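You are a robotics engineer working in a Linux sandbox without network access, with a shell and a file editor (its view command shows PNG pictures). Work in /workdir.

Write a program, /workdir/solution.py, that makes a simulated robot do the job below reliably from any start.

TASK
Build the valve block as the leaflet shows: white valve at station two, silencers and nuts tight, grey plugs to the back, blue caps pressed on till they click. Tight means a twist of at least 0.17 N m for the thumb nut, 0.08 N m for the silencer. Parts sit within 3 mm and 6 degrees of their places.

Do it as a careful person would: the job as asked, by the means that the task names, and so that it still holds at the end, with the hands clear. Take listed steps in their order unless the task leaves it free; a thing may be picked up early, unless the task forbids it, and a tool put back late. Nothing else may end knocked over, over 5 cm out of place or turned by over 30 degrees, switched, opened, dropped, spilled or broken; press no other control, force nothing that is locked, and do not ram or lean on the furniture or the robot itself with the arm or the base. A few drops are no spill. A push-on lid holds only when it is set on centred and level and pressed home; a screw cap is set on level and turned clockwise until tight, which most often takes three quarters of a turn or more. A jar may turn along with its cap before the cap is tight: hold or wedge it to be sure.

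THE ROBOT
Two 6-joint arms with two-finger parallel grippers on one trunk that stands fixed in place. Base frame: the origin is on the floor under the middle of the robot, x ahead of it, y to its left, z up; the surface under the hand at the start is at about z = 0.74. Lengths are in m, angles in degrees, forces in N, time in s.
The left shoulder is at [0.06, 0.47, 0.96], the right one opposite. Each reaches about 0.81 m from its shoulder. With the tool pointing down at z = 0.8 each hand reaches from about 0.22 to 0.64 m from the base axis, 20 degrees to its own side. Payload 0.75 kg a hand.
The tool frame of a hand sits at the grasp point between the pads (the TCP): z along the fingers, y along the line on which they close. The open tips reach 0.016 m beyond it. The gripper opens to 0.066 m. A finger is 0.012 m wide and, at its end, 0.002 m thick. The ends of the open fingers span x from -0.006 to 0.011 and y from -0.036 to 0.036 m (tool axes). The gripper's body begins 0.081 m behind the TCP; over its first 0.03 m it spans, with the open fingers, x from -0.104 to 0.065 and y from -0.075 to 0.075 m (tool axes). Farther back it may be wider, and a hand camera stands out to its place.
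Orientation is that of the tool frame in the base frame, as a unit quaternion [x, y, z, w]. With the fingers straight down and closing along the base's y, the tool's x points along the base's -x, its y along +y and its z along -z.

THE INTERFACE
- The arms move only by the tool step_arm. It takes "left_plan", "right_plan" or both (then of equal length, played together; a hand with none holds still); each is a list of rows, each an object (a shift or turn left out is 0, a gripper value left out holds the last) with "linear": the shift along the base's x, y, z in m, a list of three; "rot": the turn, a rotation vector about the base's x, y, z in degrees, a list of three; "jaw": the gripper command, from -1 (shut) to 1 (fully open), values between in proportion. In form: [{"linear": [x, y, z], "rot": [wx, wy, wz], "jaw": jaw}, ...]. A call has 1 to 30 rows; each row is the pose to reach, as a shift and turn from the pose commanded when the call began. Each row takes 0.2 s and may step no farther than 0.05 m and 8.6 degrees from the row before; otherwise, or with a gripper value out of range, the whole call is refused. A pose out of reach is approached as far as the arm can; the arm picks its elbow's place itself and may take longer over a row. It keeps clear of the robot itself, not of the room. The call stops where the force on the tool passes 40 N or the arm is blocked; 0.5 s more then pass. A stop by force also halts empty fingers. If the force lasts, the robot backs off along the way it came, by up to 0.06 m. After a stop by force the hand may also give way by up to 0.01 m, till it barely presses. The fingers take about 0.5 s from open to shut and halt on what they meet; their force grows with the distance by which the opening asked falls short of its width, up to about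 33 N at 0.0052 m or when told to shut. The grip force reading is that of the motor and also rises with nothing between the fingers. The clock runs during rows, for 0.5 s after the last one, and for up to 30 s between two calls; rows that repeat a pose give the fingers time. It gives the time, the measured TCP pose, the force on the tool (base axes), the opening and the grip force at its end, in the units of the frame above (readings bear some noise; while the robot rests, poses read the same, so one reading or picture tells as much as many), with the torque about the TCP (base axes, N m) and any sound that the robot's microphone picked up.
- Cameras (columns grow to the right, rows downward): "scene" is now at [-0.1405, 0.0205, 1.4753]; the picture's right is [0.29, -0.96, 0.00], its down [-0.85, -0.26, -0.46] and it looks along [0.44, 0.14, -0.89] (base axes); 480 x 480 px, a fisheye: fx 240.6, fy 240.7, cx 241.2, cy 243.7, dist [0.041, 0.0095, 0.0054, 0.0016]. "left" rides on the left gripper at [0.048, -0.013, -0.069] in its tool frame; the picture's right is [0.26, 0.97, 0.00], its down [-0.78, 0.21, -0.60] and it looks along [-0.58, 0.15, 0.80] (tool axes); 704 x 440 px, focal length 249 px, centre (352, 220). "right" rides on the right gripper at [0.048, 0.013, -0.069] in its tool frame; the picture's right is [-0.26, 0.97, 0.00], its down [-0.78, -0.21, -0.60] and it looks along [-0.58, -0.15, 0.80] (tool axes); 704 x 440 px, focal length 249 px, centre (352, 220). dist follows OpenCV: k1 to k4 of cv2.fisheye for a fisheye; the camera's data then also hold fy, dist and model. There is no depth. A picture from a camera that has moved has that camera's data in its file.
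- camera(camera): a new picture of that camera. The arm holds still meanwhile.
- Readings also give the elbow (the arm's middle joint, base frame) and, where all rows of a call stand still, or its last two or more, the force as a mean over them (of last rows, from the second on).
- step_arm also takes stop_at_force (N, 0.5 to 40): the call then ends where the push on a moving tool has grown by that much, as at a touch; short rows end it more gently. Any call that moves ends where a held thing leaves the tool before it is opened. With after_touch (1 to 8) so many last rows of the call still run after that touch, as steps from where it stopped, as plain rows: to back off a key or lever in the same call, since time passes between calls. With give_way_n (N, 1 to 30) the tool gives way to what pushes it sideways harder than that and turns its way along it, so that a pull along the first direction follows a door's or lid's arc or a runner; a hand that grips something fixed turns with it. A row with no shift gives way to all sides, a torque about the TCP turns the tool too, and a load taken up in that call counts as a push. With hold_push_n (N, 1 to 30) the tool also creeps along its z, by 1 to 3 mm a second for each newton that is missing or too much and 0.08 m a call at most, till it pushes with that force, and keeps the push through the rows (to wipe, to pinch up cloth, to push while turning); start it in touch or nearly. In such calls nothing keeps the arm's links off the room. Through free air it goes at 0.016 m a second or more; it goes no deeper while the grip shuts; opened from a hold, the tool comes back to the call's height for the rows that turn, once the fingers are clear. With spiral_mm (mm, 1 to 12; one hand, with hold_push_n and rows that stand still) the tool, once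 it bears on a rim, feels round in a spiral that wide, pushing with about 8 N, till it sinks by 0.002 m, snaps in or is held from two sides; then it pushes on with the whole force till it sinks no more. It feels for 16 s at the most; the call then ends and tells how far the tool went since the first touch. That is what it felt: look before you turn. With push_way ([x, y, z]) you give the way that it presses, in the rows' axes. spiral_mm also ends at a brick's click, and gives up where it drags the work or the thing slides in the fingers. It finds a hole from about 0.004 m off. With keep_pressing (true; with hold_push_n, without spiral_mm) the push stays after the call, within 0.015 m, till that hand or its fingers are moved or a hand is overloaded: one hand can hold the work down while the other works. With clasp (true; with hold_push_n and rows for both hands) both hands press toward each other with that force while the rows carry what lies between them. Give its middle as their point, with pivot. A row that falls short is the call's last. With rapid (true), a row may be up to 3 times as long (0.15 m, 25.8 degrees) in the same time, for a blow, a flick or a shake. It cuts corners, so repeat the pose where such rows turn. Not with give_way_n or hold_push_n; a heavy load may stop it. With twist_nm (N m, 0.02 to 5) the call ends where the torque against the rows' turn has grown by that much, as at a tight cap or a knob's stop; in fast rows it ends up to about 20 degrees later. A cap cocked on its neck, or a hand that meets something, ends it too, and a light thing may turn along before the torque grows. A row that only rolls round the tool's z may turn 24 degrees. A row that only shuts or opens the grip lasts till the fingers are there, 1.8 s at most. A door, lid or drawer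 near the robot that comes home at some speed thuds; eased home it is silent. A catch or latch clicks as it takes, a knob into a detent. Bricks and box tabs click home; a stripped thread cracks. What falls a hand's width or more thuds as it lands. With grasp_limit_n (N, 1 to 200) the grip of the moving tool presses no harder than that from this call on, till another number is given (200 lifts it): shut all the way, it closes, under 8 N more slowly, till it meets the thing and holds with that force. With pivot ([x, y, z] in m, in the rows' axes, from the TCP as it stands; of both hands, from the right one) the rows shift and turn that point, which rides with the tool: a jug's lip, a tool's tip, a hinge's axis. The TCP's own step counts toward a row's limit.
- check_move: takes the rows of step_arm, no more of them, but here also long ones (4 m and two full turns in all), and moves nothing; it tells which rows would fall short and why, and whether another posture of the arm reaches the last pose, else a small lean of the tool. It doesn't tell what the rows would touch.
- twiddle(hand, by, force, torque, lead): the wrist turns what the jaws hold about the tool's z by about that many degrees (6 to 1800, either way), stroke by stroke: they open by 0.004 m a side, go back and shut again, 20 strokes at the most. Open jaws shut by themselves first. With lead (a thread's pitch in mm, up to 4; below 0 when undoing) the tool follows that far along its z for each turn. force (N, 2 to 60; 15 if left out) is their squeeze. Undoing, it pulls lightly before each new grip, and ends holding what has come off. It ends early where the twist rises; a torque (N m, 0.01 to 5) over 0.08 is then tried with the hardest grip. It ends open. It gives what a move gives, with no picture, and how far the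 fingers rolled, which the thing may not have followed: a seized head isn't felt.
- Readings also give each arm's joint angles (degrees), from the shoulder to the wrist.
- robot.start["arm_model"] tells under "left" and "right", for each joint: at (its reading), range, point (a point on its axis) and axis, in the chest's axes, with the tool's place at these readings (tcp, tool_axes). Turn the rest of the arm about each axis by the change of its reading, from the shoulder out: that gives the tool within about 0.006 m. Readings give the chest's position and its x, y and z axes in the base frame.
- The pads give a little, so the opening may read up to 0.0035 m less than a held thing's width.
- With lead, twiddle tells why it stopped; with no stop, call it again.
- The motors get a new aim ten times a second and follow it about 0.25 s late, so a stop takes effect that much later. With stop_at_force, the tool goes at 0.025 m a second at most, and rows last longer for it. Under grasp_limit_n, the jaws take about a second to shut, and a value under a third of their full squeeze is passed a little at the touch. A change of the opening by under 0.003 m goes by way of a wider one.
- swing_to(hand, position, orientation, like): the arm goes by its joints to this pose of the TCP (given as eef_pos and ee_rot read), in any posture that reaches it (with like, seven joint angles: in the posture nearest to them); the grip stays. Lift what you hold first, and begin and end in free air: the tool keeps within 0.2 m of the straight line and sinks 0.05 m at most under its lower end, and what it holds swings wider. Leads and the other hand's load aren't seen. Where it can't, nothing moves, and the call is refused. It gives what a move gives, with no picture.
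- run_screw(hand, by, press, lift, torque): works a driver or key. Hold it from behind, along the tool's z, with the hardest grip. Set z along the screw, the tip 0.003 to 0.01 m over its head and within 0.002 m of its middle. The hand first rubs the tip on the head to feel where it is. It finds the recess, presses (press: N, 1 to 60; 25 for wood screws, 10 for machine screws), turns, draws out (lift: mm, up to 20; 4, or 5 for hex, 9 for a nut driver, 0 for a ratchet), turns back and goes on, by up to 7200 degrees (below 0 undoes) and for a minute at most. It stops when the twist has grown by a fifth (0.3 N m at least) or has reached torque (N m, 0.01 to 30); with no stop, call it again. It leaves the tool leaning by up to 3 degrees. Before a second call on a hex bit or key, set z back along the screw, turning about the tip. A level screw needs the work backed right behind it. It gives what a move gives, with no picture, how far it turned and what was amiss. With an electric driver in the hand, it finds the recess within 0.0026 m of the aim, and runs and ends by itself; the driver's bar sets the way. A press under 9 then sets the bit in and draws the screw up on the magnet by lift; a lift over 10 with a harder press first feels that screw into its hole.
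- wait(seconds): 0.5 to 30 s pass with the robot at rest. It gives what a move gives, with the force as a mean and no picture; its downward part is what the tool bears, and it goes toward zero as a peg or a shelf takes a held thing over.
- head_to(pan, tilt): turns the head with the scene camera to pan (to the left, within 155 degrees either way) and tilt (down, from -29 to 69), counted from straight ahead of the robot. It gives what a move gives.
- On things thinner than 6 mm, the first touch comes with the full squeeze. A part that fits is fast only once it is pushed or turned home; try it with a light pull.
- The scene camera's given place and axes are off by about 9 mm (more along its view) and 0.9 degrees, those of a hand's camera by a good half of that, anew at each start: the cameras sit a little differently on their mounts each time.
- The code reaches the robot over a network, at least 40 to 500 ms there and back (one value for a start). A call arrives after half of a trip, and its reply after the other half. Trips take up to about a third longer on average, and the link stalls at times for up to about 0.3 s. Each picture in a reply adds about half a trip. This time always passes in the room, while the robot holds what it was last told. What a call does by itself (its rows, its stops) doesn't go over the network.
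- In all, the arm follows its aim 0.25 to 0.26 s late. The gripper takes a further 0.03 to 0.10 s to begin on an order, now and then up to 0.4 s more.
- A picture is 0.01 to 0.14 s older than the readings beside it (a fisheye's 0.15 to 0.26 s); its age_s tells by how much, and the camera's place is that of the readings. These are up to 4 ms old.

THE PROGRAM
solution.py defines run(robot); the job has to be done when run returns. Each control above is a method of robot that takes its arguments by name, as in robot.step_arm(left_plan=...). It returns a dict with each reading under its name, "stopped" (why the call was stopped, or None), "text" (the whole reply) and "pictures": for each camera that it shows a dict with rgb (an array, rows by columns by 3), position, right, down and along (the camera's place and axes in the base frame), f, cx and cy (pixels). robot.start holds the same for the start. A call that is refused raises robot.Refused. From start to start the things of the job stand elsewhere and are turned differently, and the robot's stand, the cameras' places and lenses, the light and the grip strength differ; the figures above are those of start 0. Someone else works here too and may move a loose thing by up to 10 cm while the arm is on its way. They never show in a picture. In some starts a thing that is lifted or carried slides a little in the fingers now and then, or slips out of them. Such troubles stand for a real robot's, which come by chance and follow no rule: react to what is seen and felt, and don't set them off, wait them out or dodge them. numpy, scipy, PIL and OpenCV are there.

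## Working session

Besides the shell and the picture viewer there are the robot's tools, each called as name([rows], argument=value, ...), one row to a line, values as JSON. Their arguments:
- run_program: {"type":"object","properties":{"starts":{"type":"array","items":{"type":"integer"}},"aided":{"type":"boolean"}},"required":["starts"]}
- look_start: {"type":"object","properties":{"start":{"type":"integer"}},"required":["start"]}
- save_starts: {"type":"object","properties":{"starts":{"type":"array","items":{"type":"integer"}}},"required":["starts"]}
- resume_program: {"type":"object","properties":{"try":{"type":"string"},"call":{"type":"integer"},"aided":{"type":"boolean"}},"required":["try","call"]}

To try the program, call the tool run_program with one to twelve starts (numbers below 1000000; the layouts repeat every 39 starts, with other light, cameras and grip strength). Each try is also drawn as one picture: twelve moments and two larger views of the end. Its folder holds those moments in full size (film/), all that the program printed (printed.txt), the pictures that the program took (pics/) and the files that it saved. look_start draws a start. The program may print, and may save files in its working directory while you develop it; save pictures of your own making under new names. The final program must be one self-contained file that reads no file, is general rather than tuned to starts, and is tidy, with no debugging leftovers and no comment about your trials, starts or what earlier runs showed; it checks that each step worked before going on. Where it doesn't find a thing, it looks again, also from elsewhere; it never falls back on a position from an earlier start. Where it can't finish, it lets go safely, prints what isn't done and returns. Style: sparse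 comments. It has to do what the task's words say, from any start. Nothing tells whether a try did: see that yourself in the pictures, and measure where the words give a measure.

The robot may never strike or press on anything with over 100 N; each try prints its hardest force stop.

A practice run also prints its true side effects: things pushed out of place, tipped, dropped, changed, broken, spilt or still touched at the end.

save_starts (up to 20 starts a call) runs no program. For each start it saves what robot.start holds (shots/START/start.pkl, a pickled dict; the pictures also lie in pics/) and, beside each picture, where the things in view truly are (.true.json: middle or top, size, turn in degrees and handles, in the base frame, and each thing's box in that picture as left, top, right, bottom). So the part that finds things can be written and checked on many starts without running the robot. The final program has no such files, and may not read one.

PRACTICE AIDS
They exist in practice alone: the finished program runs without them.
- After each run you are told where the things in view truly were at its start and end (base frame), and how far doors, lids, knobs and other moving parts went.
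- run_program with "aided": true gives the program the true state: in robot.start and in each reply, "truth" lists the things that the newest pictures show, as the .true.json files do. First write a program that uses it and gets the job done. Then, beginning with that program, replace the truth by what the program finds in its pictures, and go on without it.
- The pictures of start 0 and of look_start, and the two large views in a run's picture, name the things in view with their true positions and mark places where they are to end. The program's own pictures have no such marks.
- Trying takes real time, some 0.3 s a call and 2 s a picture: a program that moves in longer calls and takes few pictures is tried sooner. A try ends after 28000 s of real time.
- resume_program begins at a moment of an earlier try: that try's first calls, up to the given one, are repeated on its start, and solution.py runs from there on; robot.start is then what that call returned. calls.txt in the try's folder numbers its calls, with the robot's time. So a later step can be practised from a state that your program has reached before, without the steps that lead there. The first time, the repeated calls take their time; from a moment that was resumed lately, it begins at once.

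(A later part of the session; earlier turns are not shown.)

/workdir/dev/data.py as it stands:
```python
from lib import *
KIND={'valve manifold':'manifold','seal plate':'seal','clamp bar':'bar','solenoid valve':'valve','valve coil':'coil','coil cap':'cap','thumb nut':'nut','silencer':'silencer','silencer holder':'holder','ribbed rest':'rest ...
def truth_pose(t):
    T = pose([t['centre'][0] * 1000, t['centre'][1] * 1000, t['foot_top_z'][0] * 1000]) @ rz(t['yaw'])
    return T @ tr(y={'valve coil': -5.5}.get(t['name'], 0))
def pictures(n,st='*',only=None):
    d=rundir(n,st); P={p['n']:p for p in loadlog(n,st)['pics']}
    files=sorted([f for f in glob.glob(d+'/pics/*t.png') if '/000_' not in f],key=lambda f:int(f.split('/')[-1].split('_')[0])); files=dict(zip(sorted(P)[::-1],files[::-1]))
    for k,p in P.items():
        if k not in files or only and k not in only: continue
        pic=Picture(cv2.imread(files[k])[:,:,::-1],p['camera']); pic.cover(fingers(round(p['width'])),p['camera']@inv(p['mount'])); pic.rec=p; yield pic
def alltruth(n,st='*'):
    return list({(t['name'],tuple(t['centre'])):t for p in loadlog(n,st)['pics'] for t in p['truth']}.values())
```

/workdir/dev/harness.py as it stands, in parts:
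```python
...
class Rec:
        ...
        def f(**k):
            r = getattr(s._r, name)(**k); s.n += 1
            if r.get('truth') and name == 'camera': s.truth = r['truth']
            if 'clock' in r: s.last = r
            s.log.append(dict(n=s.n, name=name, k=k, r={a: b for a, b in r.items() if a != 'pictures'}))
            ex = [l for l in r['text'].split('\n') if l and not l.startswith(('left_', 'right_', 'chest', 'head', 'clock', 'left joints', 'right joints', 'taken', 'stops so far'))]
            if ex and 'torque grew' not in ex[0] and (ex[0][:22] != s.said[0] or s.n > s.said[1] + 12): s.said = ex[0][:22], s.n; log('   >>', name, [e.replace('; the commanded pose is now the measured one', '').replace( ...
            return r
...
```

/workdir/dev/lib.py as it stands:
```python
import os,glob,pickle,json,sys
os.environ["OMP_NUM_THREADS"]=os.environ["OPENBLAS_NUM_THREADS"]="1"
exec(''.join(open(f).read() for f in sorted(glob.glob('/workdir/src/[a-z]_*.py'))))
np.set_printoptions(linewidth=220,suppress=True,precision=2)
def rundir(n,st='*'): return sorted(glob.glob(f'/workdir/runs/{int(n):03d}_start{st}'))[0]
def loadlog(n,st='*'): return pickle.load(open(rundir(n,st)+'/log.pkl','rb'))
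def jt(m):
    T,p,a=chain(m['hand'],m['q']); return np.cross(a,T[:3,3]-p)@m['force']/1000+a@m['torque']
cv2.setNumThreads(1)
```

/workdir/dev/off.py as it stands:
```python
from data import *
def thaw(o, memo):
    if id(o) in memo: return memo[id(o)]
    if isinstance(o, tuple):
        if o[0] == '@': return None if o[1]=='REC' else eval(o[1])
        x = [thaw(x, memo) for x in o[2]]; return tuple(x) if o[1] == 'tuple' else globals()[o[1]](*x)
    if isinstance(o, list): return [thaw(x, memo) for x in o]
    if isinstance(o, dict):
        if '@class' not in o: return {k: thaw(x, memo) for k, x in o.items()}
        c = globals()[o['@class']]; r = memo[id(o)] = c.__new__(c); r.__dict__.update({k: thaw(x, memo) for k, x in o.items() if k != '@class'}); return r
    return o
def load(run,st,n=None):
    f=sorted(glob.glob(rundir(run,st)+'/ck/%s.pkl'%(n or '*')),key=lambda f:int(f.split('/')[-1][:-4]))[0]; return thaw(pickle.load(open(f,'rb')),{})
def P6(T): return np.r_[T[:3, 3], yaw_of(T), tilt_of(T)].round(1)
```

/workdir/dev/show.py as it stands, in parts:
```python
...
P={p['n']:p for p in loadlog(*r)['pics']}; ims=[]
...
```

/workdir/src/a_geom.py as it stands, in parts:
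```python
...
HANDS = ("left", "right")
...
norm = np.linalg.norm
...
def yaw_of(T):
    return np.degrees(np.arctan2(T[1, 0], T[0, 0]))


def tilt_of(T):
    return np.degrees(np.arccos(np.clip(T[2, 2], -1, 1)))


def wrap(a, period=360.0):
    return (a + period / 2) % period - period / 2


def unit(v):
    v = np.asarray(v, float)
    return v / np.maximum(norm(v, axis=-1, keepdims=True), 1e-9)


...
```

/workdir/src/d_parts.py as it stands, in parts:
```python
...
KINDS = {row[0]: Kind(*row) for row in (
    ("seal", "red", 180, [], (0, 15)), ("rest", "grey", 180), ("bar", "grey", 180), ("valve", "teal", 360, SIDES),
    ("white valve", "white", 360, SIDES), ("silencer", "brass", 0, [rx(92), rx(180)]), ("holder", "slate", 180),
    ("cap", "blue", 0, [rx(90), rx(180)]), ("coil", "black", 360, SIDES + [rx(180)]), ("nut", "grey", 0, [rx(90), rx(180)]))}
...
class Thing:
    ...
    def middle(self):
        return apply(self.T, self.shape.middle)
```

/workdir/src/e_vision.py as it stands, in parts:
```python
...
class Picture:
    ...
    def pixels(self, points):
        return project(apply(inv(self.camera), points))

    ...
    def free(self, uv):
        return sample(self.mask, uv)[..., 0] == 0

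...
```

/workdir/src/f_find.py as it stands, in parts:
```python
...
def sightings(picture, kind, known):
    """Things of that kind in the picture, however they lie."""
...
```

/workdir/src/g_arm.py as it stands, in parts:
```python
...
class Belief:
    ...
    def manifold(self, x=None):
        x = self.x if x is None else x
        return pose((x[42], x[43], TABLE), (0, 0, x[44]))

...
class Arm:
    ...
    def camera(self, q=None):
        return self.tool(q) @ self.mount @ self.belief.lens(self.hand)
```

run_program(starts=[40,41,43,44,45,48,49,50], aided=true)

```text
start 40: the program ran to its end; ended at 101 s after 42 calls; force stops 0; side effects: none; picture: runs/039_start40/film.png
truly, at the start (base frame, m): valve manifold middle [0.542, -0.031, 0.785], turned -112.0 degrees; seal plate middle [0.594, -0.379, 0.757], turned -96.0 degrees; clamp bar middle [0.524, -0.373, 0.76], turned -96.0 degrees; solenoid valve middle [0.503, 0.223, 0.772], turned -169.0 degrees; valve coil middle [0.32, -0.034, 0.754], turned -20.0 degrees; solenoid valve middle [0.585, 0.215, 0.772], turned -22.0 degrees; valve coil middle [0.332, 0.252, 0.754], turned 24.0 degrees; solenoid valve middle [0.505, 0.362, 0.772], turned -138.0 degrees; valve coil middle [0.36, 0.158, 0.754], turned 25.0 degrees; solenoid valve middle [0.726, 0.345, 0.772], turned 93.0 degrees; valve coil middle [0.369, 0.406, 0.754], turned -82.0 degrees; coil cap middle [0.32, 0.099, 0.746], turned -53.0 degrees; coil cap middle [0.349, 0.029, 0.746], turned 116.0 degrees; coil cap middle [0.304, 0.035, 0.746], turned 123.0 degrees; coil cap middle [0.38, 0.069, 0.746], turned -57.0 degrees; thumb nut middle [0.379, -0.076, 0.747], turned 59.0 degrees
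truly, at the end (base frame, m): valve manifold middle [0.542, -0.031, 0.785], turned -112.0 degrees; seal plate middle [0.594, -0.379, 0.757], turned -96.0 degrees; clamp bar middle [0.524, -0.373, 0.76], turned -96.0 degrees; solenoid valve middle [0.503, 0.223, 0.772], turned -169.0 degrees; valve coil middle [0.32, -0.034, 0.754], turned -20.0 degrees; solenoid valve middle [0.585, 0.215, 0.772], turned -22.0 degrees; valve coil middle [0.332, 0.252, 0.754], turned 24.0 degrees; solenoid valve middle [0.505, 0.362, 0.772], turned -138.0 degrees; valve coil middle [0.36, 0.158, 0.754], turned 25.0 degrees; solenoid valve middle [0.726, 0.345, 0.772], turned 93.0 degrees; valve coil middle [0.369, 0.406, 0.754], turned -82.0 degrees; silencer holder middle [0.4, -0.275, 0.747], turned -90.0 degrees; ribbed rest middle [0.569, -0.377, 0.747], turned -96.0 degrees; leaflet middle [0.794, 0.03, 0.873], turned -84.0 degrees

start 41: the program ran to its end; ended at 112 s after 42 calls; force stops 0; side effects: none; picture: runs/039_start41/film.png
truly, at the start (base frame, m): valve manifold middle [0.429, -0.034, 0.785], turned -94.0 degrees; seal plate middle [0.508, -0.366, 0.757], turned -65.0 degrees; clamp bar middle [0.444, -0.396, 0.76], turned -65.0 degrees; solenoid valve middle [0.574, 0.247, 0.772], turned 159.0 degrees; valve coil middle [0.299, 0.239, 0.754], turned -27.0 degrees; solenoid valve middle [0.444, 0.181, 0.772], turned 145.0 degrees; valve coil middle [0.551, -0.118, 0.754], turned 127.0 degrees; solenoid valve middle [0.369, 0.27, 0.772], turned -39.0 degrees; valve coil middle [0.556, 0.007, 0.754], turned -80.0 degrees; solenoid valve middle [0.581, 0.384, 0.772], turned 140.0 degrees; valve coil middle [0.369, 0.389, 0.754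], turned 106.0 degrees; coil cap middle [0.281, 0.053, 0.746], turned 125.0 degrees; coil cap middle [0.338, 0.107, 0.746], turned -123.0 degrees; coil cap middle [0.22, 0.056, 0.746], turned -144.0 degrees; coil cap middle [0.327, 0.002, 0.746], turned -135.0 degrees; thumb nut middle [0.32, -0.14, 0.747], turned 53.0 degrees
truly, at the end (base frame, m): valve manifold middle [0.429, -0.034, 0.785], turned -94.0 degrees; seal plate middle [0.508, -0.366, 0.757], turned -65.0 degrees; clamp bar middle [0.444, -0.396, 0.76], turned -65.0 degrees; solenoid valve middle [0.574, 0.247, 0.772], turned 159.0 degrees; valve coil middle [0.299, 0.239, 0.754], turned -27.0 degrees; solenoid valve middle [0.444, 0.181, 0.772], turned 145.0 degrees; valve coil middle [0.551, -0.118, 0.754], turned 127.0 degrees; solenoid valve middle [0.369, 0.27, 0.772], turned -39.0 degrees; valve coil middle [0.556, 0.007, 0.754], turned -80.0 degrees; solenoid valve middle [0.581, 0.384, 0.772], turned 140.0 degrees; valve coil middle [0.369, 0.389, 0.754], turned 106.0 degrees; thumb nut middle [0.26, -0.073, 0.747], turned -29.0 degrees; leaflet middle [0.714, -0.011, 0.873], turned -90.0 degrees; ribbed rest middle [0.485, -0.377, 0.747], turned -65.0 degrees; silencer holder middle [0.325, -0.317, 0.747], turned -108.0 degrees

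start 43: the program ran to its end; ended at 106 s after 42 calls; force stops 0; side effects: none; picture: runs/039_start43/film.png
truly, at the start (base frame, m): valve manifold middle [0.489, -0.061, 0.785], turned -88.0 degrees; seal plate middle [0.596, -0.375, 0.757], turned -94.0 degrees; clamp bar middle [0.526, -0.369, 0.76], turned -94.0 degrees; solenoid valve middle [0.628, 0.084, 0.772], turned -152.0 degrees; valve coil middle [0.291, 0.126, 0.754], turned -58.0 degrees; solenoid valve middle [0.505, 0.143, 0.772], turned -92.0 degrees; valve coil middle [0.61, -0.158, 0.754], turned 77.0 degrees; solenoid valve middle [0.56, 0.202, 0.772], turned -14.0 degrees; valve coil middle [0.463, 0.247, 0.754], turned 82.0 degrees; solenoid valve middle [0.393, 0.339, 0.772], turned 36.0 degrees; valve coil middle [0.35, 0.162, 0.754], turned 173.0 degrees; coil cap middle [0.401, 0.108, 0.746], turned 68.0 degrees; coil cap middle [0.377, 0.052, 0.746], turned -162.0 degrees; coil cap middle [0.387, -0.032, 0.746], turned 7.0 degrees; coil cap middle [0.364, -0.115, 0.746], turned 8.0 degrees; thumb nut middle [0.314, -0.108, 0.747], turned -13.0 degrees
truly, at the end (base frame, m): valve manifold middle [0.489, -0.061, 0.785], turned -88.0 degrees; seal plate middle [0.596, -0.375, 0.757], turned -94.0 degrees; clamp bar middle [0.526, -0.369, 0.76], turned -94.0 degrees; solenoid valve middle [0.628, 0.084, 0.772], turned -152.0 degrees; valve coil middle [0.291, 0.126, 0.754], turned -58.0 degrees; solenoid valve middle [0.505, 0.143, 0.772], turned -92.0 degrees; valve coil middle [0.61, -0.158, 0.754], turned 77.0 degrees; solenoid valve middle [0.56, 0.202, 0.772], turned -14.0 degrees; valve coil middle [0.463, 0.247, 0.754], turned 82.0 degrees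; solenoid valve middle [0.393, 0.339, 0.772], turned 36.0 degrees; valve coil middle [0.35, 0.162, 0.754], turned 173.0 degrees; ribbed rest middle [0.571, -0.373, 0.747], turned -94.0 degrees; silencer holder middle [0.4, -0.325, 0.747], turned -90.0 degrees; leaflet middle [0.792, -0.081, 0.873], turned -89.0 degrees

start 44: the program ran to its end; ended at 97 s after 42 calls; force stops 0; side effects: none; picture: runs/039_start44/film.png
truly, at the start (base frame, m): valve manifold middle [0.486, -0.035, 0.785], turned -89.0 degrees; seal plate middle [0.572, -0.37, 0.757], turned -59.0 degrees; clamp bar middle [0.512, -0.405, 0.76], turned -59.0 degrees; solenoid valve middle [0.529, 0.198, 0.772], turned 102.0 degrees; valve coil middle [0.398, 0.163, 0.754], turned 130.0 degrees; solenoid valve middle [0.589, 0.128, 0.772], turned -26.0 degrees; valve coil middle [0.57, 0.301, 0.754], turned -15.0 degrees; solenoid valve middle [0.649, 0.244, 0.772], turned -78.0 degrees; valve coil middle [0.427, 0.222, 0.754], turned -136.0 degrees; solenoid valve middle [0.495, 0.264, 0.772], turned 126.0 degrees; valve coil middle [0.414, 0.283, 0.754], turned -68.0 degrees; coil cap middle [0.266, 0.08, 0.746], turned 103.0 degrees; coil cap middle [0.341, 0.032, 0.746], turned 92.0 degrees; coil cap middle [0.292, -0.111, 0.746], turned -147.0 degrees; coil cap middle [0.4, -0.078, 0.746], turned -145.0 degrees; thumb nut middle [0.339, -0.099, 0.747], turned -115.0 degrees
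truly, at the end (base frame, m): valve manifold middle [0.486, -0.035, 0.785], turned -89.0 degrees; seal plate middle [0.572, -0.37, 0.757], turned -59.0 degrees; clamp bar middle [0.512, -0.405, 0.76], turned -59.0 degrees; solenoid valve middle [0.529, 0.198, 0.772], turned 102.0 degrees; valve coil middle [0.398, 0.163, 0.754], turned 130.0 degrees; solenoid valve middle [0.589, 0.128, 0.772], turned -26.0 degrees; valve coil middle [0.57, 0.301, 0.754], turned -15.0 degrees; solenoid valve middle [0.649, 0.244, 0.772], turned -78.0 degrees; valve coil middle [0.427, 0.222, 0.754], turned -136.0 degrees; solenoid valve middle [0.495, 0.264, 0.772], turned 126.0 degrees; valve coil middle [0.414, 0.283, 0.754], turned -68.0 degrees; silencer middle [0.311, -0.361, 0.759], turned -84.0 degrees; leaflet middle [0.742, -0.011, 0.873], turned -84.0 degrees; ribbed rest middle [0.55, -0.383, 0.747], turned -59.0 degrees; silencer holder middle [0.4, -0.325, 0.747], turned -90.0 degrees

start 45: the program ran to its end; ended at 101 s after 42 calls; force stops 0; side effects: none; picture: runs/039_start45/film.png
truly, at the start (base frame, m): valve manifold middle [0.553, 0.008, 0.785], turned -101.0 degrees; seal plate middle [0.615, -0.308, 0.757], turned -74.0 degrees; clamp bar middle [0.548, -0.327, 0.76], turned -74.0 degrees; solenoid valve middle [0.576, 0.319, 0.772], turned -11.0 degrees; valve coil middle [0.358, 0.225, 0.754], turned 13.0 degrees; solenoid valve middle [0.474, 0.299, 0.772], turned -57.0 degrees; valve coil middle [0.305, 0.31, 0.754], turned -49.0 degrees; solenoid valve middle [0.66, 0.305, 0.772], turned -21.0 degrees; valve coil middle [0.4, 0.156, 0.754], turned -44.0 degrees; solenoid valve middle [0.649, 0.455, 0.772],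 turned 13.0 degrees; valve coil middle [0.557, 0.411, 0.754], turned 86.0 degrees; coil cap middle [0.296, 0.225, 0.746], turned 57.0 degrees; coil cap middle [0.352, 0.125, 0.746], turned -95.0 degrees; coil cap middle [0.428, 0.034, 0.746], turned 48.0 degrees; coil cap middle [0.363, 0.002, 0.746], turned 43.0 degrees; thumb nut middle [0.323, -0.085, 0.747], turned -56.0 degrees
truly, at the end (base frame, m): valve manifold middle [0.553, 0.008, 0.785], turned -101.0 degrees; seal plate middle [0.615, -0.308, 0.757], turned -74.0 degrees; clamp bar middle [0.548, -0.327, 0.76], turned -74.0 degrees; solenoid valve middle [0.576, 0.319, 0.772], turned -11.0 degrees; valve coil middle [0.358, 0.225, 0.754], turned 13.0 degrees; solenoid valve middle [0.474, 0.299, 0.772], turned -57.0 degrees; valve coil middle [0.305, 0.31, 0.754], turned -49.0 degrees; solenoid valve middle [0.66, 0.305, 0.772], turned -21.0 degrees; valve coil middle [0.4, 0.156, 0.754], turned -44.0 degrees; solenoid valve middle [0.649, 0.455, 0.772], turned 13.0 degrees; valve coil middle [0.557, 0.411, 0.754], turned 86.0 degrees; ribbed rest middle [0.591, -0.314, 0.747], turned -74.0 degrees; silencer holder middle [0.4, -0.225, 0.747], turned -90.0 degrees; leaflet middle [0.778, 0.026, 0.873], turned -93.0 degrees

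start 48: the program ran to its end; ended at 103 s after 42 calls; force stops 0; side effects: none; picture: runs/039_start48/film.png
truly, at the start (base frame, m): valve manifold middle [0.464, 0.064, 0.785], turned -92.0 degrees; seal plate middle [0.591, -0.273, 0.757], turned -106.0 degrees; clamp bar middle [0.524, -0.253, 0.76], turned -106.0 degrees; solenoid valve middle [0.641, 0.364, 0.772], turned -62.0 degrees; valve coil middle [0.438, 0.284, 0.754], turned -10.0 degrees; solenoid valve middle [0.601, 0.3, 0.772], turned 103.0 degrees; valve coil middle [0.444, 0.388, 0.754], turned -158.0 degrees; solenoid valve middle [0.572, 0.428, 0.772], turned 6.0 degrees; valve coil middle [0.298, 0.297, 0.754], turned 35.0 degrees; solenoid valve middle [0.447, 0.52, 0.772], turned -32.0 degrees; valve coil middle [0.567, 0.212, 0.754], turned 139.0 degrees; coil cap middle [0.333, 0.214, 0.746], turned 150.0 degrees; coil cap middle [0.364, -0.01, 0.746], turned -175.0 degrees; coil cap middle [0.368, 0.038, 0.746], turned -74.0 degrees; silencer middle [0.444, -0.172, 0.759], turned 64.0 degrees; thumb nut middle [0.348, -0.106, 0.747], turned 95.0 degrees
truly, at the end (base frame, m): valve manifold middle [0.464, 0.064, 0.785], turned -92.0 degrees; seal plate middle [0.591, -0.273, 0.757], turned -106.0 degrees; clamp bar middle [0.524, -0.253, 0.76], turned -106.0 degrees; solenoid valve middle [0.641, 0.364, 0.772], turned -62.0 degrees; valve coil middle [0.438, 0.284, 0.754], turned -10.0 degrees; solenoid valve middle [0.601, 0.3, 0.772], turned 103.0 degrees; valve coil middle [0.444, 0.388, 0.754], turned -158.0 degrees; solenoid valve middle [0.572, 0.428, 0.772], turned 6.0 degrees; valve coil middle [0.298, 0.297, 0.754], turned 35.0 degrees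; solenoid valve middle [0.447, 0.52, 0.772], turned -32.0 degrees; valve coil middle [0.567, 0.212, 0.754], turned 139.0 degrees; silencer holder middle [0.4, -0.175, 0.747], turned -90.0 degrees; ribbed rest middle [0.567, -0.266, 0.747], turned -106.0 degrees; leaflet middle [0.79, 0.033, 0.873], turned -83.0 degrees

start 49: the program ran to its end; ended at 117 s after 42 calls; force stops 0; side effects: none; picture: runs/039_start49/film.png
truly, at the start (base frame, m): valve manifold middle [0.464, -0.023, 0.785], turned -90.0 degrees; seal plate middle [0.581, -0.356, 0.757], turned -93.0 degrees; clamp bar middle [0.511, -0.352, 0.76], turned -93.0 degrees; solenoid valve middle [0.59, 0.183, 0.772], turned 21.0 degrees; valve coil middle [0.335, 0.077, 0.754], turned 43.0 degrees; solenoid valve middle [0.301, 0.228, 0.772], turned 82.0 degrees; valve coil middle [0.473, 0.328, 0.754], turned -148.0 degrees; solenoid valve middle [0.574, 0.32, 0.772], turned 14.0 degrees; valve coil middle [0.411, 0.315, 0.754], turned 11.0 degrees; solenoid valve middle [0.505, 0.229, 0.772], turned 138.0 degrees; valve coil middle [0.347, 0.287, 0.754], turned -48.0 degrees; coil cap middle [0.366, 0.174, 0.746], turned -90.0 degrees; coil cap middle [0.31, 0.159, 0.746], turned 147.0 degrees; coil cap middle [0.248, -0.107, 0.746], turned -13.0 degrees; coil cap middle [0.304, -0.018, 0.746], turned -88.0 degrees; thumb nut middle [0.317, -0.07, 0.747], turned 12.0 degrees
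truly, at the end (base frame, m): valve manifold middle [0.464, -0.023, 0.785], turned -90.0 degrees; seal plate middle [0.581, -0.356, 0.757], turned -93.0 degrees; clamp bar middle [0.511, -0.352, 0.76], turned -93.0 degrees; solenoid valve middle [0.59, 0.183, 0.772], turned 21.0 degrees; valve coil middle [0.335, 0.077, 0.754], turned 43.0 degrees; solenoid valve middle [0.301, 0.228, 0.772], turned 82.0 degrees; valve coil middle [0.473, 0.328, 0.754], turned -148.0 degrees; solenoid valve middle [0.574, 0.32, 0.772], turned 14.0 degrees; valve coil middle [0.411, 0.315, 0.754], turned 11.0 degrees; solenoid valve middle [0.505, 0.229, 0.772], turned 138.0 degrees; valve coil middle [0.347, 0.287, 0.754], turned -48.0 degrees; thumb nut middle [0.253, -0.166, 0.747], turned 92.0 degrees; ribbed rest middle [0.556, -0.355, 0.747], turned -93.0 degrees; silencer holder middle [0.35, -0.275, 0.747], turned -90.0 degrees; leaflet middle [0.75, 0.071, 0.873], turned -87.0 degrees

start 50: the program ran to its end; ended at 110 s after 42 calls; force stops 0; side effects: none; picture: runs/039_start50/film.png
truly, at the start (base frame, m): valve manifold middle [0.491, 0.021, 0.785], turned -91.0 degrees; seal plate middle [0.553, -0.274, 0.757], turned -67.0 degrees; clamp bar middle [0.488, -0.301, 0.76], turned -67.0 degrees; solenoid valve middle [0.625, 0.321, 0.772], turned 37.0 degrees; valve coil middle [0.514, 0.225, 0.754], turned 173.0 degrees; solenoid valve middle [0.616, 0.179, 0.772], turned -164.0 degrees; valve coil middle [0.385, 0.215, 0.754], turned 129.0 degrees; solenoid valve middle [0.482, 0.325, 0.772], turned -7.0 degrees; valve coil middle [0.598, 0.091, 0.754], turned -88.0 degrees; solenoid valve middle [0.433, 0.458, 0.772], turned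 -5.0 degrees; valve coil middle [0.457, 0.22, 0.754], turned 77.0 degrees; coil cap middle [0.301, 0.173, 0.746], turned 83.0 degrees; coil cap middle [0.302, 0.106, 0.746], turned 91.0 degrees; coil cap middle [0.4, 0.117, 0.746], turned -37.0 degrees; coil cap middle [0.397, 0.002, 0.746], turned 155.0 degrees; thumb nut middle [0.366, -0.039, 0.747], turned -4.0 degrees
truly, at the end (base frame, m): valve manifold middle [0.491, 0.021, 0.785], turned -91.0 degrees; seal plate middle [0.553, -0.274, 0.757], turned -67.0 degrees; clamp bar middle [0.488, -0.301, 0.76], turned -67.0 degrees; solenoid valve middle [0.625, 0.321, 0.772], turned 37.0 degrees; valve coil middle [0.514, 0.225, 0.754], turned 173.0 degrees; solenoid valve middle [0.616, 0.179, 0.772], turned -164.0 degrees; valve coil middle [0.385, 0.215, 0.754], turned 129.0 degrees; solenoid valve middle [0.482, 0.325, 0.772], turned -7.0 degrees; valve coil middle [0.598, 0.091, 0.754], turned -88.0 degrees; solenoid valve middle [0.433, 0.458, 0.772], turned -5.0 degrees; valve coil middle [0.457, 0.22, 0.754], turned 77.0 degrees; ribbed rest middle [0.53, -0.284, 0.747], turned -67.0 degrees; silencer holder middle [0.305, -0.187, 0.747], turned -95.0 degrees; leaflet middle [0.796, 0.067, 0.873], turned -86.0 degrees
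```

run_program(starts=[51,52,54,55,56,57,58,59], aided=true)

```text
start 51: the program ran to its end; ended at 166 s after 56 calls; force stops 0; side effects: none; picture: runs/040_start51/film.png
truly, at the start (base frame, m): valve manifold middle [0.549, 0.04, 0.785], turned -73.0 degrees; seal plate middle [0.6, -0.259, 0.757], turned -97.0 degrees; clamp bar middle [0.53, -0.251, 0.76], turned -97.0 degrees; solenoid valve middle [0.486, 0.305, 0.772], turned 91.0 degrees; valve coil middle [0.595, 0.38, 0.754], turned -68.0 degrees; solenoid valve middle [0.579, 0.252, 0.772], turned -100.0 degrees; valve coil middle [0.409, 0.321, 0.754], turned 55.0 degrees; solenoid valve middle [0.456, 0.249, 0.772], turned 48.0 degrees; valve coil middle [0.285, 0.186, 0.754], turned -31.0 degrees; solenoid valve middle [0.519, 0.389, 0.772], turned -178.0 degrees; valve coil middle [0.291, 0.311, 0.754], turned 0.0 degrees; coil cap middle [0.374, 0.237, 0.746], turned 141.0 degrees; coil cap middle [0.332, 0.087, 0.746], turned -105.0 degrees; coil cap middle [0.403, 0.043, 0.746], turned 21.0 degrees; coil cap middle [0.327, -0.061, 0.746], turned -5.0 degrees; thumb nut middle [0.421, -0.096, 0.747], turned 102.0 degrees
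truly, at the end (base frame, m): valve manifold middle [0.549, 0.04, 0.785], turned -73.0 degrees; seal plate middle [0.6, -0.259, 0.757], turned -97.0 degrees; clamp bar middle [0.53, -0.251, 0.76], turned -97.0 degrees; solenoid valve middle [0.486, 0.305, 0.772], turned 91.0 degrees; valve coil middle [0.595, 0.38, 0.754], turned -68.0 degrees; solenoid valve middle [0.579, 0.252, 0.772], turned -100.0 degrees; valve coil middle [0.409, 0.321, 0.754], turned 55.0 degrees; solenoid valve middle [0.456, 0.249, 0.772], turned 48.0 degrees; valve coil middle [0.285, 0.186, 0.754], turned -31.0 degrees; valve coil middle [0.291, 0.311, 0.754], turned 0.0 degrees; coil cap middle [0.374, 0.237, 0.746], turned 141.0 degrees; coil cap middle [0.327, -0.061, 0.746], turned -5.0 degrees; silencer middle [0.345, -0.282, 0.759], turned -91.0 degrees; thumb nut middle [0.27, 0.008, 0.747], turned 69.0 degrees; silencer middle [0.401, -0.341, 0.759], turned 134.0 degrees

start 52: the program ran to its end; ended at 113 s after 42 calls; force stops 0; side effects: none; picture: runs/040_start52/film.png
truly, at the start (base frame, m): valve manifold middle [0.51, 0.007, 0.785], turned -81.0 degrees; seal plate middle [0.564, -0.338, 0.757], turned -106.0 degrees; clamp bar middle [0.496, -0.319, 0.76], turned -106.0 degrees; solenoid valve middle [0.667, 0.257, 0.772], turned 110.0 degrees; valve coil middle [0.377, 0.162, 0.754], turned -170.0 degrees; solenoid valve middle [0.516, 0.219, 0.772], turned 120.0 degrees; valve coil middle [0.527, 0.42, 0.754], turned 59.0 degrees; solenoid valve middle [0.476, 0.355, 0.772], turned 132.0 degrees; valve coil middle [0.326, 0.012, 0.754], turned -163.0 degrees; solenoid valve middle [0.642, 0.39, 0.772], turned -137.0 degrees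; valve coil middle [0.443, 0.285, 0.754], turned 34.0 degrees; coil cap middle [0.342, 0.271, 0.746], turned 142.0 degrees; coil cap middle [0.39, 0.241, 0.746], turned -145.0 degrees; coil cap middle [0.389, 0.048, 0.746], turned -1.0 degrees; coil cap middle [0.388, -0.077, 0.746], turned 29.0 degrees; thumb nut middle [0.294, -0.111, 0.747], turned -60.0 degrees
truly, at the end (base frame, m): valve manifold middle [0.51, 0.007, 0.785], turned -81.0 degrees; seal plate middle [0.564, -0.338, 0.757], turned -106.0 degrees; clamp bar middle [0.496, -0.319, 0.76], turned -106.0 degrees; solenoid valve middle [0.667, 0.257, 0.772], turned 110.0 degrees; valve coil middle [0.377, 0.162, 0.754], turned -170.0 degrees; solenoid valve middle [0.516, 0.219, 0.772], turned 120.0 degrees; valve coil middle [0.527, 0.42, 0.754], turned 59.0 degrees; solenoid valve middle [0.476, 0.355, 0.772], turned 132.0 degrees; valve coil middle [0.326, 0.012, 0.754], turned -163.0 degrees; solenoid valve middle [0.642, 0.39, 0.772], turned -137.0 degrees; valve coil middle [0.443, 0.285, 0.754], turned 34.0 degrees; ribbed rest middle [0.54, -0.331, 0.747], turned -106.0 degrees; leaflet middle [0.77, -0.018, 0.873], turned -85.0 degrees; silencer holder middle [0.297, -0.21, 0.747], turned -102.0 degrees

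start 54: the program ran to its end; ended at 101 s after 42 calls; force stops 0; side effects: none; picture: runs/040_start54/film.png
truly, at the start (base frame, m): valve manifold middle [0.483, 0.051, 0.785], turned -90.0 degrees; seal plate middle [0.569, -0.288, 0.757], turned -82.0 degrees; clamp bar middle [0.499, -0.297, 0.76], turned -82.0 degrees; solenoid valve middle [0.569, 0.305, 0.772], turned -13.0 degrees; valve coil middle [0.612, 0.079, 0.754], turned 42.0 degrees; solenoid valve middle [0.6, 0.223, 0.772], turned 105.0 degrees; valve coil middle [0.331, 0.114, 0.754], turned 157.0 degrees; solenoid valve middle [0.669, 0.379, 0.772], turned -60.0 degrees; valve coil middle [0.416, 0.239, 0.754], turned 98.0 degrees; solenoid valve middle [0.438, 0.39, 0.772], turned -127.0 degrees; valve coil middle [0.295, 0.294, 0.754], turned -55.0 degrees; coil cap middle [0.286, 0.186, 0.746], turned -152.0 degrees; coil cap middle [0.391, 0.119, 0.746], turned 6.0 degrees; coil cap middle [0.374, 0.018, 0.746], turned 1.0 degrees; coil cap middle [0.29, 0.034, 0.746], turned 11.0 degrees; thumb nut middle [0.324, -0.057, 0.747], turned 123.0 degrees
truly, at the end (base frame, m): valve manifold middle [0.483, 0.051, 0.785], turned -90.0 degrees; seal plate middle [0.569, -0.288, 0.757], turned -82.0 degrees; clamp bar middle [0.499, -0.297, 0.76], turned -82.0 degrees; solenoid valve middle [0.569, 0.305, 0.772], turned -13.0 degrees; valve coil middle [0.612, 0.079, 0.754], turned 42.0 degrees; solenoid valve middle [0.6, 0.223, 0.772], turned 105.0 degrees; valve coil middle [0.331, 0.114, 0.754], turned 157.0 degrees; solenoid valve middle [0.669, 0.379, 0.772], turned -60.0 degrees; valve coil middle [0.416, 0.239, 0.754], turned 98.0 degrees; solenoid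 valve middle [0.438, 0.39, 0.772], turned -127.0 degrees; valve coil middle [0.295, 0.294, 0.754], turned -55.0 degrees; ribbed rest middle [0.544, -0.291, 0.747], turned -82.0 degrees; silencer holder middle [0.4, -0.225, 0.747], turned -90.0 degrees; leaflet middle [0.807, 0.078, 0.873], turned -89.0 degrees

start 55: the program ran to its end; ended at 104 s after 41 calls; force stops 0; side effects: none; picture: runs/040_start55/film.png
truly, at the start (base frame, m): valve manifold middle [0.485, -0.13, 0.785], turned -90.0 degrees; seal plate middle [0.557, -0.417, 0.757], turned -84.0 degrees; clamp bar middle [0.487, -0.425, 0.76], turned -84.0 degrees; solenoid valve middle [0.665, 0.025, 0.772], turned 81.0 degrees; valve coil middle [0.58, -0.066, 0.754], turned -102.0 degrees; solenoid valve middle [0.427, 0.07, 0.772], turned 98.0 degrees; valve coil middle [0.418, 0.187, 0.754], turned 67.0 degrees; solenoid valve middle [0.643, 0.147, 0.772], turned -120.0 degrees; valve coil middle [0.304, 0.205, 0.754], turned 13.0 degrees; solenoid valve middle [0.434, 0.335, 0.772], turned -74.0 degrees; valve coil middle [0.598, 0.08, 0.754], turned -91.0 degrees; coil cap middle [0.368, -0.037, 0.746], turned -92.0 degrees; coil cap middle [0.346, -0.147, 0.746], turned 169.0 degrees; coil cap middle [0.306, -0.071, 0.746], turned 2.0 degrees; coil cap middle [0.361, -0.099, 0.746], turned 138.0 degrees; thumb nut middle [0.377, -0.195, 0.747], turned 28.0 degrees
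truly, at the end (base frame, m): valve manifold middle [0.485, -0.13, 0.785], turned -90.0 degrees; seal plate middle [0.557, -0.417, 0.757], turned -84.0 degrees; clamp bar middle [0.487, -0.425, 0.76], turned -84.0 degrees; solenoid valve middle [0.665, 0.025, 0.772], turned 81.0 degrees; valve coil middle [0.58, -0.066, 0.754], turned -102.0 degrees; solenoid valve middle [0.427, 0.07, 0.772], turned 98.0 degrees; valve coil middle [0.418, 0.187, 0.754], turned 67.0 degrees; solenoid valve middle [0.643, 0.147, 0.772], turned -120.0 degrees; valve coil middle [0.304, 0.205, 0.754], turned 13.0 degrees; solenoid valve middle [0.434, 0.335, 0.772], turned -74.0 degrees; valve coil middle [0.598, 0.08, 0.754], turned -91.0 degrees; ribbed rest middle [0.532, -0.42, 0.747], turned -84.0 degrees; leaflet middle [0.795, -0.242, 0.873], turned -92.0 degrees; silencer holder middle [0.4, -0.375, 0.747], turned -90.0 degrees

start 56: the program ran to its end; ended at 99 s after 41 calls; force stops 0; side effects: none; picture: runs/040_start56/film.png
truly, at the start (base frame, m): valve manifold middle [0.571, -0.144, 0.785], turned 91.0 degrees; seal plate middle [0.561, -0.468, 0.757], turned -113.0 degrees; clamp bar middle [0.496, -0.441, 0.76], turned -113.0 degrees; solenoid valve middle [0.654, 0.125, 0.772], turned 73.0 degrees; valve coil middle [0.331, 0.103, 0.754], turned 63.0 degrees; solenoid valve middle [0.535, 0.094, 0.772], turned -74.0 degrees; valve coil middle [0.451, 0.119, 0.754], turned 170.0 degrees; solenoid valve middle [0.596, 0.202, 0.772], turned -89.0 degrees; valve coil middle [0.288, 0.217, 0.754], turned 142.0 degrees; solenoid valve middle [0.544, 0.309, 0.772], turned 0.0 degrees; valve coil middle [0.429, 0.056, 0.754], turned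 -109.0 degrees; coil cap middle [0.394, 0.006, 0.746], turned 138.0 degrees; coil cap middle [0.473, -0.024, 0.746], turned 77.0 degrees; coil cap middle [0.463, -0.188, 0.746], turned -14.0 degrees; coil cap middle [0.427, -0.165, 0.746], turned -178.0 degrees; thumb nut middle [0.296, -0.178, 0.747], turned 121.0 degrees
truly, at the end (base frame, m): valve manifold middle [0.571, -0.144, 0.785], turned 91.0 degrees; seal plate middle [0.561, -0.468, 0.757], turned -113.0 degrees; clamp bar middle [0.496, -0.441, 0.76], turned -113.0 degrees; solenoid valve middle [0.654, 0.125, 0.772], turned 73.0 degrees; valve coil middle [0.331, 0.103, 0.754], turned 63.0 degrees; solenoid valve middle [0.535, 0.094, 0.772], turned -74.0 degrees; valve coil middle [0.451, 0.119, 0.754], turned 170.0 degrees; solenoid valve middle [0.596, 0.202, 0.772], turned -89.0 degrees; valve coil middle [0.288, 0.217, 0.754], turned 142.0 degrees; solenoid valve middle [0.544, 0.309, 0.772], turned 0.0 degrees; valve coil middle [0.429, 0.056, 0.754], turned -109.0 degrees; coil cap middle [0.463, -0.188, 0.746], turned -14.0 degrees; thumb nut middle [0.438, -0.241, 0.747], turned -168.0 degrees; leaflet middle [0.777, -0.181, 0.873], turned -98.0 degrees; ribbed rest middle [0.538, -0.459, 0.747], turned -113.0 degrees; silencer holder middle [0.366, -0.413, 0.747], turned -80.0 degrees

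start 57: the program ran to its end; ended at 98 s after 42 calls; force stops 0; side effects: none; picture: runs/040_start57/film.png
truly, at the start (base frame, m): valve manifold middle [0.553, 0.051, 0.785], turned -74.0 degrees; seal plate middle [0.604, -0.247, 0.757], turned -86.0 degrees; clamp bar middle [0.535, -0.252, 0.76], turned -86.0 degrees; solenoid valve middle [0.574, 0.286, 0.772], turned -55.0 degrees; valve coil middle [0.619, 0.346, 0.754], turned 51.0 degrees; solenoid valve middle [0.447, 0.249, 0.772], turned -88.0 degrees; valve coil middle [0.332, 0.312, 0.754], turned -26.0 degrees; solenoid valve middle [0.53, 0.432, 0.772], turned -91.0 degrees; valve coil middle [0.495, 0.319, 0.754], turned -35.0 degrees; solenoid valve middle [0.685, 0.41, 0.772], turned 127.0 degrees; valve coil middle [0.283, 0.145, 0.754], turned 41.0 degrees; coil cap middle [0.409, 0.065, 0.746], turned -98.0 degrees; coil cap middle [0.387, 0.123, 0.746], turned 120.0 degrees; coil cap middle [0.379, -0.013, 0.746], turned 107.0 degrees; coil cap middle [0.36, 0.052, 0.746], turned -32.0 degrees; thumb nut middle [0.309, -0.069, 0.747], turned -5.0 degrees
truly, at the end (base frame, m): valve manifold middle [0.553, 0.051, 0.785], turned -74.0 degrees; seal plate middle [0.604, -0.247, 0.757], turned -86.0 degrees; clamp bar middle [0.535, -0.252, 0.76], turned -86.0 degrees; solenoid valve middle [0.574, 0.286, 0.772], turned -55.0 degrees; valve coil middle [0.619, 0.346, 0.754], turned 51.0 degrees; solenoid valve middle [0.447, 0.249, 0.772], turned -88.0 degrees; valve coil middle [0.332, 0.312, 0.754], turned -26.0 degrees; solenoid valve middle [0.53, 0.432, 0.772], turned -91.0 degrees; valve coil middle [0.495, 0.319, 0.754], turned -35.0 degrees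; solenoid valve middle [0.685, 0.41, 0.772], turned 127.0 degrees; valve coil middle [0.283, 0.145, 0.754], turned 41.0 degrees; ribbed rest middle [0.58, -0.248, 0.747], turned -86.0 degrees; silencer holder middle [0.4, -0.175, 0.747], turned -90.0 degrees; leaflet middle [0.779, 0.109, 0.873], turned -94.0 degrees

start 58: the program ran to its end; ended at 97 s after 42 calls; force stops 0; side effects: none; picture: runs/040_start58/film.png
truly, at the start (base frame, m): valve manifold middle [0.435, 0.07, 0.785], turned -90.0 degrees; seal plate middle [0.497, -0.264, 0.757], turned -74.0 degrees; clamp bar middle [0.429, -0.283, 0.76], turned -74.0 degrees; solenoid valve middle [0.412, 0.287, 0.772], turned -132.0 degrees; valve coil middle [0.531, 0.068, 0.754], turned -89.0 degrees; solenoid valve middle [0.556, 0.246, 0.772], turned -64.0 degrees; valve coil middle [0.336, 0.308, 0.754], turned -66.0 degrees; solenoid valve middle [0.284, 0.249, 0.772], turned 176.0 degrees; valve coil middle [0.649, 0.279, 0.754], turned -135.0 degrees; solenoid valve middle [0.426, 0.356, 0.772], turned -106.0 degrees; valve coil middle [0.568, 0.397, 0.754], turned -12.0 degrees; coil cap middle [0.33, 0.143, 0.746], turned -120.0 degrees; coil cap middle [0.338, 0.087, 0.746], turned -78.0 degrees; coil cap middle [0.333, 0.027, 0.746], turned 37.0 degrees; coil cap middle [0.27, 0.094, 0.746], turned -54.0 degrees; thumb nut middle [0.246, -0.032, 0.747], turned -81.0 degrees
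truly, at the end (base frame, m): valve manifold middle [0.435, 0.07, 0.785], turned -90.0 degrees; seal plate middle [0.497, -0.264, 0.757], turned -74.0 degrees; clamp bar middle [0.429, -0.283, 0.76], turned -74.0 degrees; solenoid valve middle [0.412, 0.287, 0.772], turned -132.0 degrees; valve coil middle [0.531, 0.068, 0.754], turned -89.0 degrees; solenoid valve middle [0.556, 0.246, 0.772], turned -64.0 degrees; valve coil middle [0.336, 0.308, 0.754], turned -66.0 degrees; solenoid valve middle [0.284, 0.249, 0.772], turned 176.0 degrees; valve coil middle [0.649, 0.279, 0.754], turned -135.0 degrees; solenoid valve middle [0.426, 0.356, 0.772], turned -106.0 degrees; valve coil middle [0.568, 0.397, 0.754], turned -12.0 degrees; silencer middle [0.321, -0.096, 0.748], turned -172.0 degrees; leaflet middle [0.735, -0.029, 0.873], turned -98.0 degrees; ribbed rest middle [0.473, -0.271, 0.747], turned -74.0 degrees; silencer holder middle [0.347, -0.166, 0.747], turned -84.0 degrees

start 59: the program ran to its end; ended at 118 s after 42 calls; force stops 0; side effects: none; picture: runs/040_start59/film.png
truly, at the start (base frame, m): valve manifold middle [0.5, -0.092, 0.785], turned -87.0 degrees; seal plate middle [0.549, -0.375, 0.757], turned -78.0 degrees; clamp bar middle [0.48, -0.389, 0.76], turned -78.0 degrees; solenoid valve middle [0.519, 0.193, 0.772], turned -3.0 degrees; valve coil middle [0.597, -0.065, 0.754], turned -121.0 degrees; solenoid valve middle [0.639, 0.122, 0.772], turned -160.0 degrees; valve coil middle [0.304, 0.12, 0.754], turned -119.0 degrees; solenoid valve middle [0.444, 0.259, 0.772], turned 87.0 degrees; valve coil middle [0.527, 0.124, 0.754], turned 171.0 degrees; solenoid valve middle [0.499, 0.367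, 0.772], turned 97.0 degrees; valve coil middle [0.387, 0.167, 0.754], turned 83.0 degrees; coil cap middle [0.367, 0.01, 0.746], turned 173.0 degrees; coil cap middle [0.308, -0.097, 0.746], turned 125.0 degrees; coil cap middle [0.356, -0.028, 0.746], turned 135.0 degrees; coil cap middle [0.407, -0.152, 0.746], turned -16.0 degrees; thumb nut middle [0.301, -0.156, 0.747], turned 139.0 degrees
truly, at the end (base frame, m): valve manifold middle [0.5, -0.092, 0.785], turned -87.0 degrees; seal plate middle [0.549, -0.375, 0.757], turned -78.0 degrees; clamp bar middle [0.48, -0.389, 0.76], turned -78.0 degrees; solenoid valve middle [0.519, 0.193, 0.772], turned -3.0 degrees; valve coil middle [0.597, -0.065, 0.754], turned -121.0 degrees; solenoid valve middle [0.639, 0.122, 0.772], turned -160.0 degrees; valve coil middle [0.304, 0.12, 0.754], turned -119.0 degrees; solenoid valve middle [0.444, 0.259, 0.772], turned 87.0 degrees; valve coil middle [0.527, 0.124, 0.754], turned 171.0 degrees; solenoid valve middle [0.499, 0.367, 0.772], turned 97.0 degrees; valve coil middle [0.387, 0.167, 0.754], turned 83.0 degrees; silencer middle [0.381, -0.235, 0.748], turned 12.0 degrees; ribbed rest middle [0.524, -0.38, 0.747], turned -78.0 degrees; silencer holder middle [0.396, -0.314, 0.747], turned -83.0 degrees; leaflet middle [0.791, 0.019, 0.873], turned -87.0 degrees
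```

```bash
cd /workdir/runs; ls -d --full-time 039_*/log.pkl 040_*/log.pkl | awk '{print $7,$9}' | cut -c1-8,19-
```

```text
07:09:04 039_start40/log.pkl
07:10:04 039_start41/log.pkl
07:10:23 039_start43/log.pkl
07:10:06 039_start44/log.pkl
07:09:06 039_start45/log.pkl
07:09:36 039_start48/log.pkl
07:09:55 039_start49/log.pkl
07:10:07 039_start50/log.pkl
07:17:53 040_start51/log.pkl
07:16:51 040_start52/log.pkl
07:17:17 040_start54/log.pkl
07:16:41 040_start55/log.pkl
07:16:47 040_start56/log.pkl
07:16:08 040_start57/log.pkl
07:17:08 040_start58/log.pkl
07:16:53 040_start59/log.pkl
```

```bash
cd /workdir/runs; ls -d --full-time 038_*/log.pkl 038_*/ck/42.pkl 031_*/log.pkl 031_*/ck/42.pkl | awk '{print $7,$9}' | cut -c1-8,19-; cd ../dev; cat > chk.py <<'EOF'
from off import *
for d in sorted(sum([glob.glob('/workdir/runs/%s_*'%r) for r in sys.argv[1:]],[])):
    run,st=d.split('/')[-1].split('_start'); job=load(run,st); n=int(sorted(os.listdir(d+'/ck'),key=lambda f:int(f[:-4]))[0][:-4])
    T=list({(t['name'],tuple(np.round(t['centre'],2))):t for p in loadlog(run,st)['pics'] if p['n']<=n for t in p['truth']}.values()); bad=[]
    for t in job.things:
        c=[x for x in T if KIND.get(x['name'])==t.kind.replace('white ','')]; x=min(c,key=lambda x:norm(np.array(x['centre'][:2])*1000-t.middle()[:2])) if c else None
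        e=norm(np.array(x['centre'][:2])*1000-t.middle()[:2]) if x else 999
        per=KINDS[t.kind].period if t.kind in KINDS else 360
        if e>25 or abs(x['tilt']-tilt_of(t.T))>15 or per and abs(wrap(x['yaw']-yaw_of(t.T),per))>8 or t.kind in KINDS and t.score<.5: bad.append((t.kind,round(float(t.score),2),round(e),P6(t.T).round().tolist(),x and (x['yaw'],x['tilt'])))
    print(st,n,len(job.things),bad)
EOF
python chk.py 039 040; cat ../runs/040_start51/out.txt | grep -v "manifold" | cut -c1-150
```

```text
04:08:53 031_start0/ck/42.pkl
04:29:15 031_start0/log.pkl
04:09:12 031_start14/ck/42.pkl
04:15:49 031_start14/log.pkl
04:09:09 031_start8/ck/42.pkl
04:37:56 031_start8/log.pkl
05:51:17 038_start0/ck/42.pkl
06:20:49 038_start0/log.pkl
05:51:32 038_start14/ck/42.pkl
06:07:19 038_start14/log.pkl
05:51:29 038_start8/ck/42.pkl
06:35:34 038_start8/log.pkl
40 42 22 []
41 42 22 [('holder', 0.46, 0, [325.0, -317.0, 740.0, 73.0, 0.0], (-108.0, 0))]
43 42 22 [('valve', 0.41, 23, [650.0, 91.0, 740.0, -155.0, 0.0], (-152.0, 0)), ('coil', 0.64, 27, [641.0, -168.0, 741.0, 74.0, 0.0], (77.0, 0))]
44 42 22 []
45 42 22 []
48 42 22 []
49 42 22 []
50 42 22 [('holder', 0.43, 3, [304.0, -185.0, 740.0, 85.0, 0.0], (-95.0, 0))]
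51 56 22 [('coil', 0.7, 8, [283.0, 304.0, 768.0, -179.0, 180.0], (0.0, 0))]
52 42 22 [('holder', 0.42, 2, [296.0, -212.0, 740.0, 78.0, 0.0], (-102.0, 0))]
54 42 22 []
55 41 22 []
56 41 22 [('valve', 0.46, 5, [594.0, 198.0, 740.0, -90.0, 0.0], (-89.0, 0))]
57 42 22 [('valve', 0.49, 7, [535.0, 427.0, 739.0, -92.0, 0.0], (-91.0, 0))]
58 42 22 []
59 42 22 []
#42   found rest 0.56 [ 573. -257.  741.   84.    0.]
#56   found coil 0.52 [278. 181. 740. -31.   0.]
#56 CK survey 165 cpu 71
```

```bash
cd /workdir/dev; cat > /tmp/t.py <<'EOF'
from off import *
for run,st,kind,xy in (('039',43,'coil',(610,-158)),('039',43,'valve',(628,84)),('040',51,'coil',(291,311)),('040',51,'coil',(285,186)),('040',52,'holder',(297,-210))):
    job=load(run,st); known=[t for t in job.things if t.kind!=kind]; print(st,kind,P6(job.manifold.T))
    for p in pictures(run,st,range(43)):
        p.camera=job.arms[HANDS.index(p.rec['hand'])].camera(p.rec['q']); P=np.r_[xy,755.]; uv=p.pixels(P[None]); d=P-p.camera[:3,3]
        if p.free(uv)[0] and norm(d)<480: print('  ',p.rec['n'],uv[0].round(),round(norm(d)),round(np.degrees(np.arccos(-unit(d)[2]))),[(round(float(t.score),2),(t.middle()[:2]-xy).round().tolist(),round(tilt_of(t.T))) for t in sightings(p,kind,known) if norm(t.middle()[:2]-xy)<60])
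EOF
python - < /tmp/t.py; grep manifold ../runs/039_start43/out.txt | cut -c1-100; python show.py 040:51 3 0.6 6 8 10 14 16 18 plain
```

```text
43 coil [491.9 -65.3 740.  -87.8   0. ]
   6 [322. 203.] 385 55 [(0.64, [25.0, -8.0], 0)]
   8 [375. 255.] 399 62 [(0.68, [19.0, -6.0], 0)]
   10 [ 93. 131.] 325 63 [(0.53, [22.0, -10.0], 0)]
   12 [312. 199.] 370 69 [(0.42, [21.0, -11.0], 180)]
   22 [162. 147.] 388 58 [(0.39, [11.0, 9.0], 0)]
   26 [255. 181.] 329 38 [(0.51, [4.0, -6.0], 0)]
   28 [255. 157.] 252 31 [(0.67, [4.0, -6.0], 0)]
   30 [438. 202.] 245 37 [(0.77, [4.0, -6.0], 0)]
   32 [258. 193.] 283 54 [(0.11, [-15.0, -10.0], 90)]
   40 [626.  95.] 374 45 [(0.68, [3.0, -5.0], 0)]
   42 [399. 105.] 267 27 [(0.75, [4.0, -6.0], 0)]
43 valve [491.9 -65.3 740.  -87.8   0. ]
   6 [503. 152.] 328 47 [(0.36, [28.0, 0.0], 0)]
   8 [510. 137.] 255 43 [(0.36, [25.0, 1.0], 0)]
   10 [341. 217.] 304 60 [(0.33, [34.0, -2.0], 90)]
   12 [508. 183.] 288 63 []
   18 [284. 264.] 400 49 [(0.4, [12.0, -1.0], 0)]
   22 [356. 110.] 255 37 [(0.41, [22.0, 7.0], 0)]
   26 [410. 243.] 404 50 [(0.56, [4.0, -6.0], 0)]
   28 [307. 311.] 403 57 [(0.59, [4.0, -6.0], 0)]
   32 [424. 229.] 396 65 [(0.49, [1.0, -8.0], 0)]
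51 coil [544.4  39.5 740.  -72.4   0. ]
   16 [303. 146.] 284 22 [(0.66, [-4.0, -0.0], 0)]
   26 [664.  64.] 478 60 [(0.7, [-8.0, -2.0], 180)]
51 coil [544.4  39.5 740.  -72.4   0. ]
   14 [415.  60.] 272 13 []
52 holder [512.1   4.7 740.  -81.3   0. ]
   6 [68. 52.] 408 53 [(0.42, [-1.0, -2.0], 0)]
   34 [219.   8.] 283 22 [(0.22, [1.0, -1.0], 0)]
#6 manifold left q 0.56 seen 652 [  7.1  -26.61  -1.78  -3.51   0.97  -2.72]
#8 manifold left q 0.49 seen 764 [-10.69  -5.33  -6.33   0.41   1.03   0.79]
#10 manifold left q 0.59 seen 458 [ 8.73 -8.01 -2.07 -0.24  0.23 -2.28]
#16 manifold left q 0.69 seen 469 [ 17.12 -15.31   5.9    0.17  -0.57   0.81]
#20 manifold left q 0.51 seen 110 [-1.09  1.9  -0.06  0.05  0.01  0.09]
#26 manifold right q 0.81 seen 653 [-10.11   6.09  -0.67   0.98  -0.04   2.94]
#28 manifold right q 0.87 seen 752 [-1.96  1.42  2.25 -0.64  0.39  0.05]
#36 manifold right q 0.82 seen 118 [-1.59  1.04  0.14  0.01  0.01  0.04]
```

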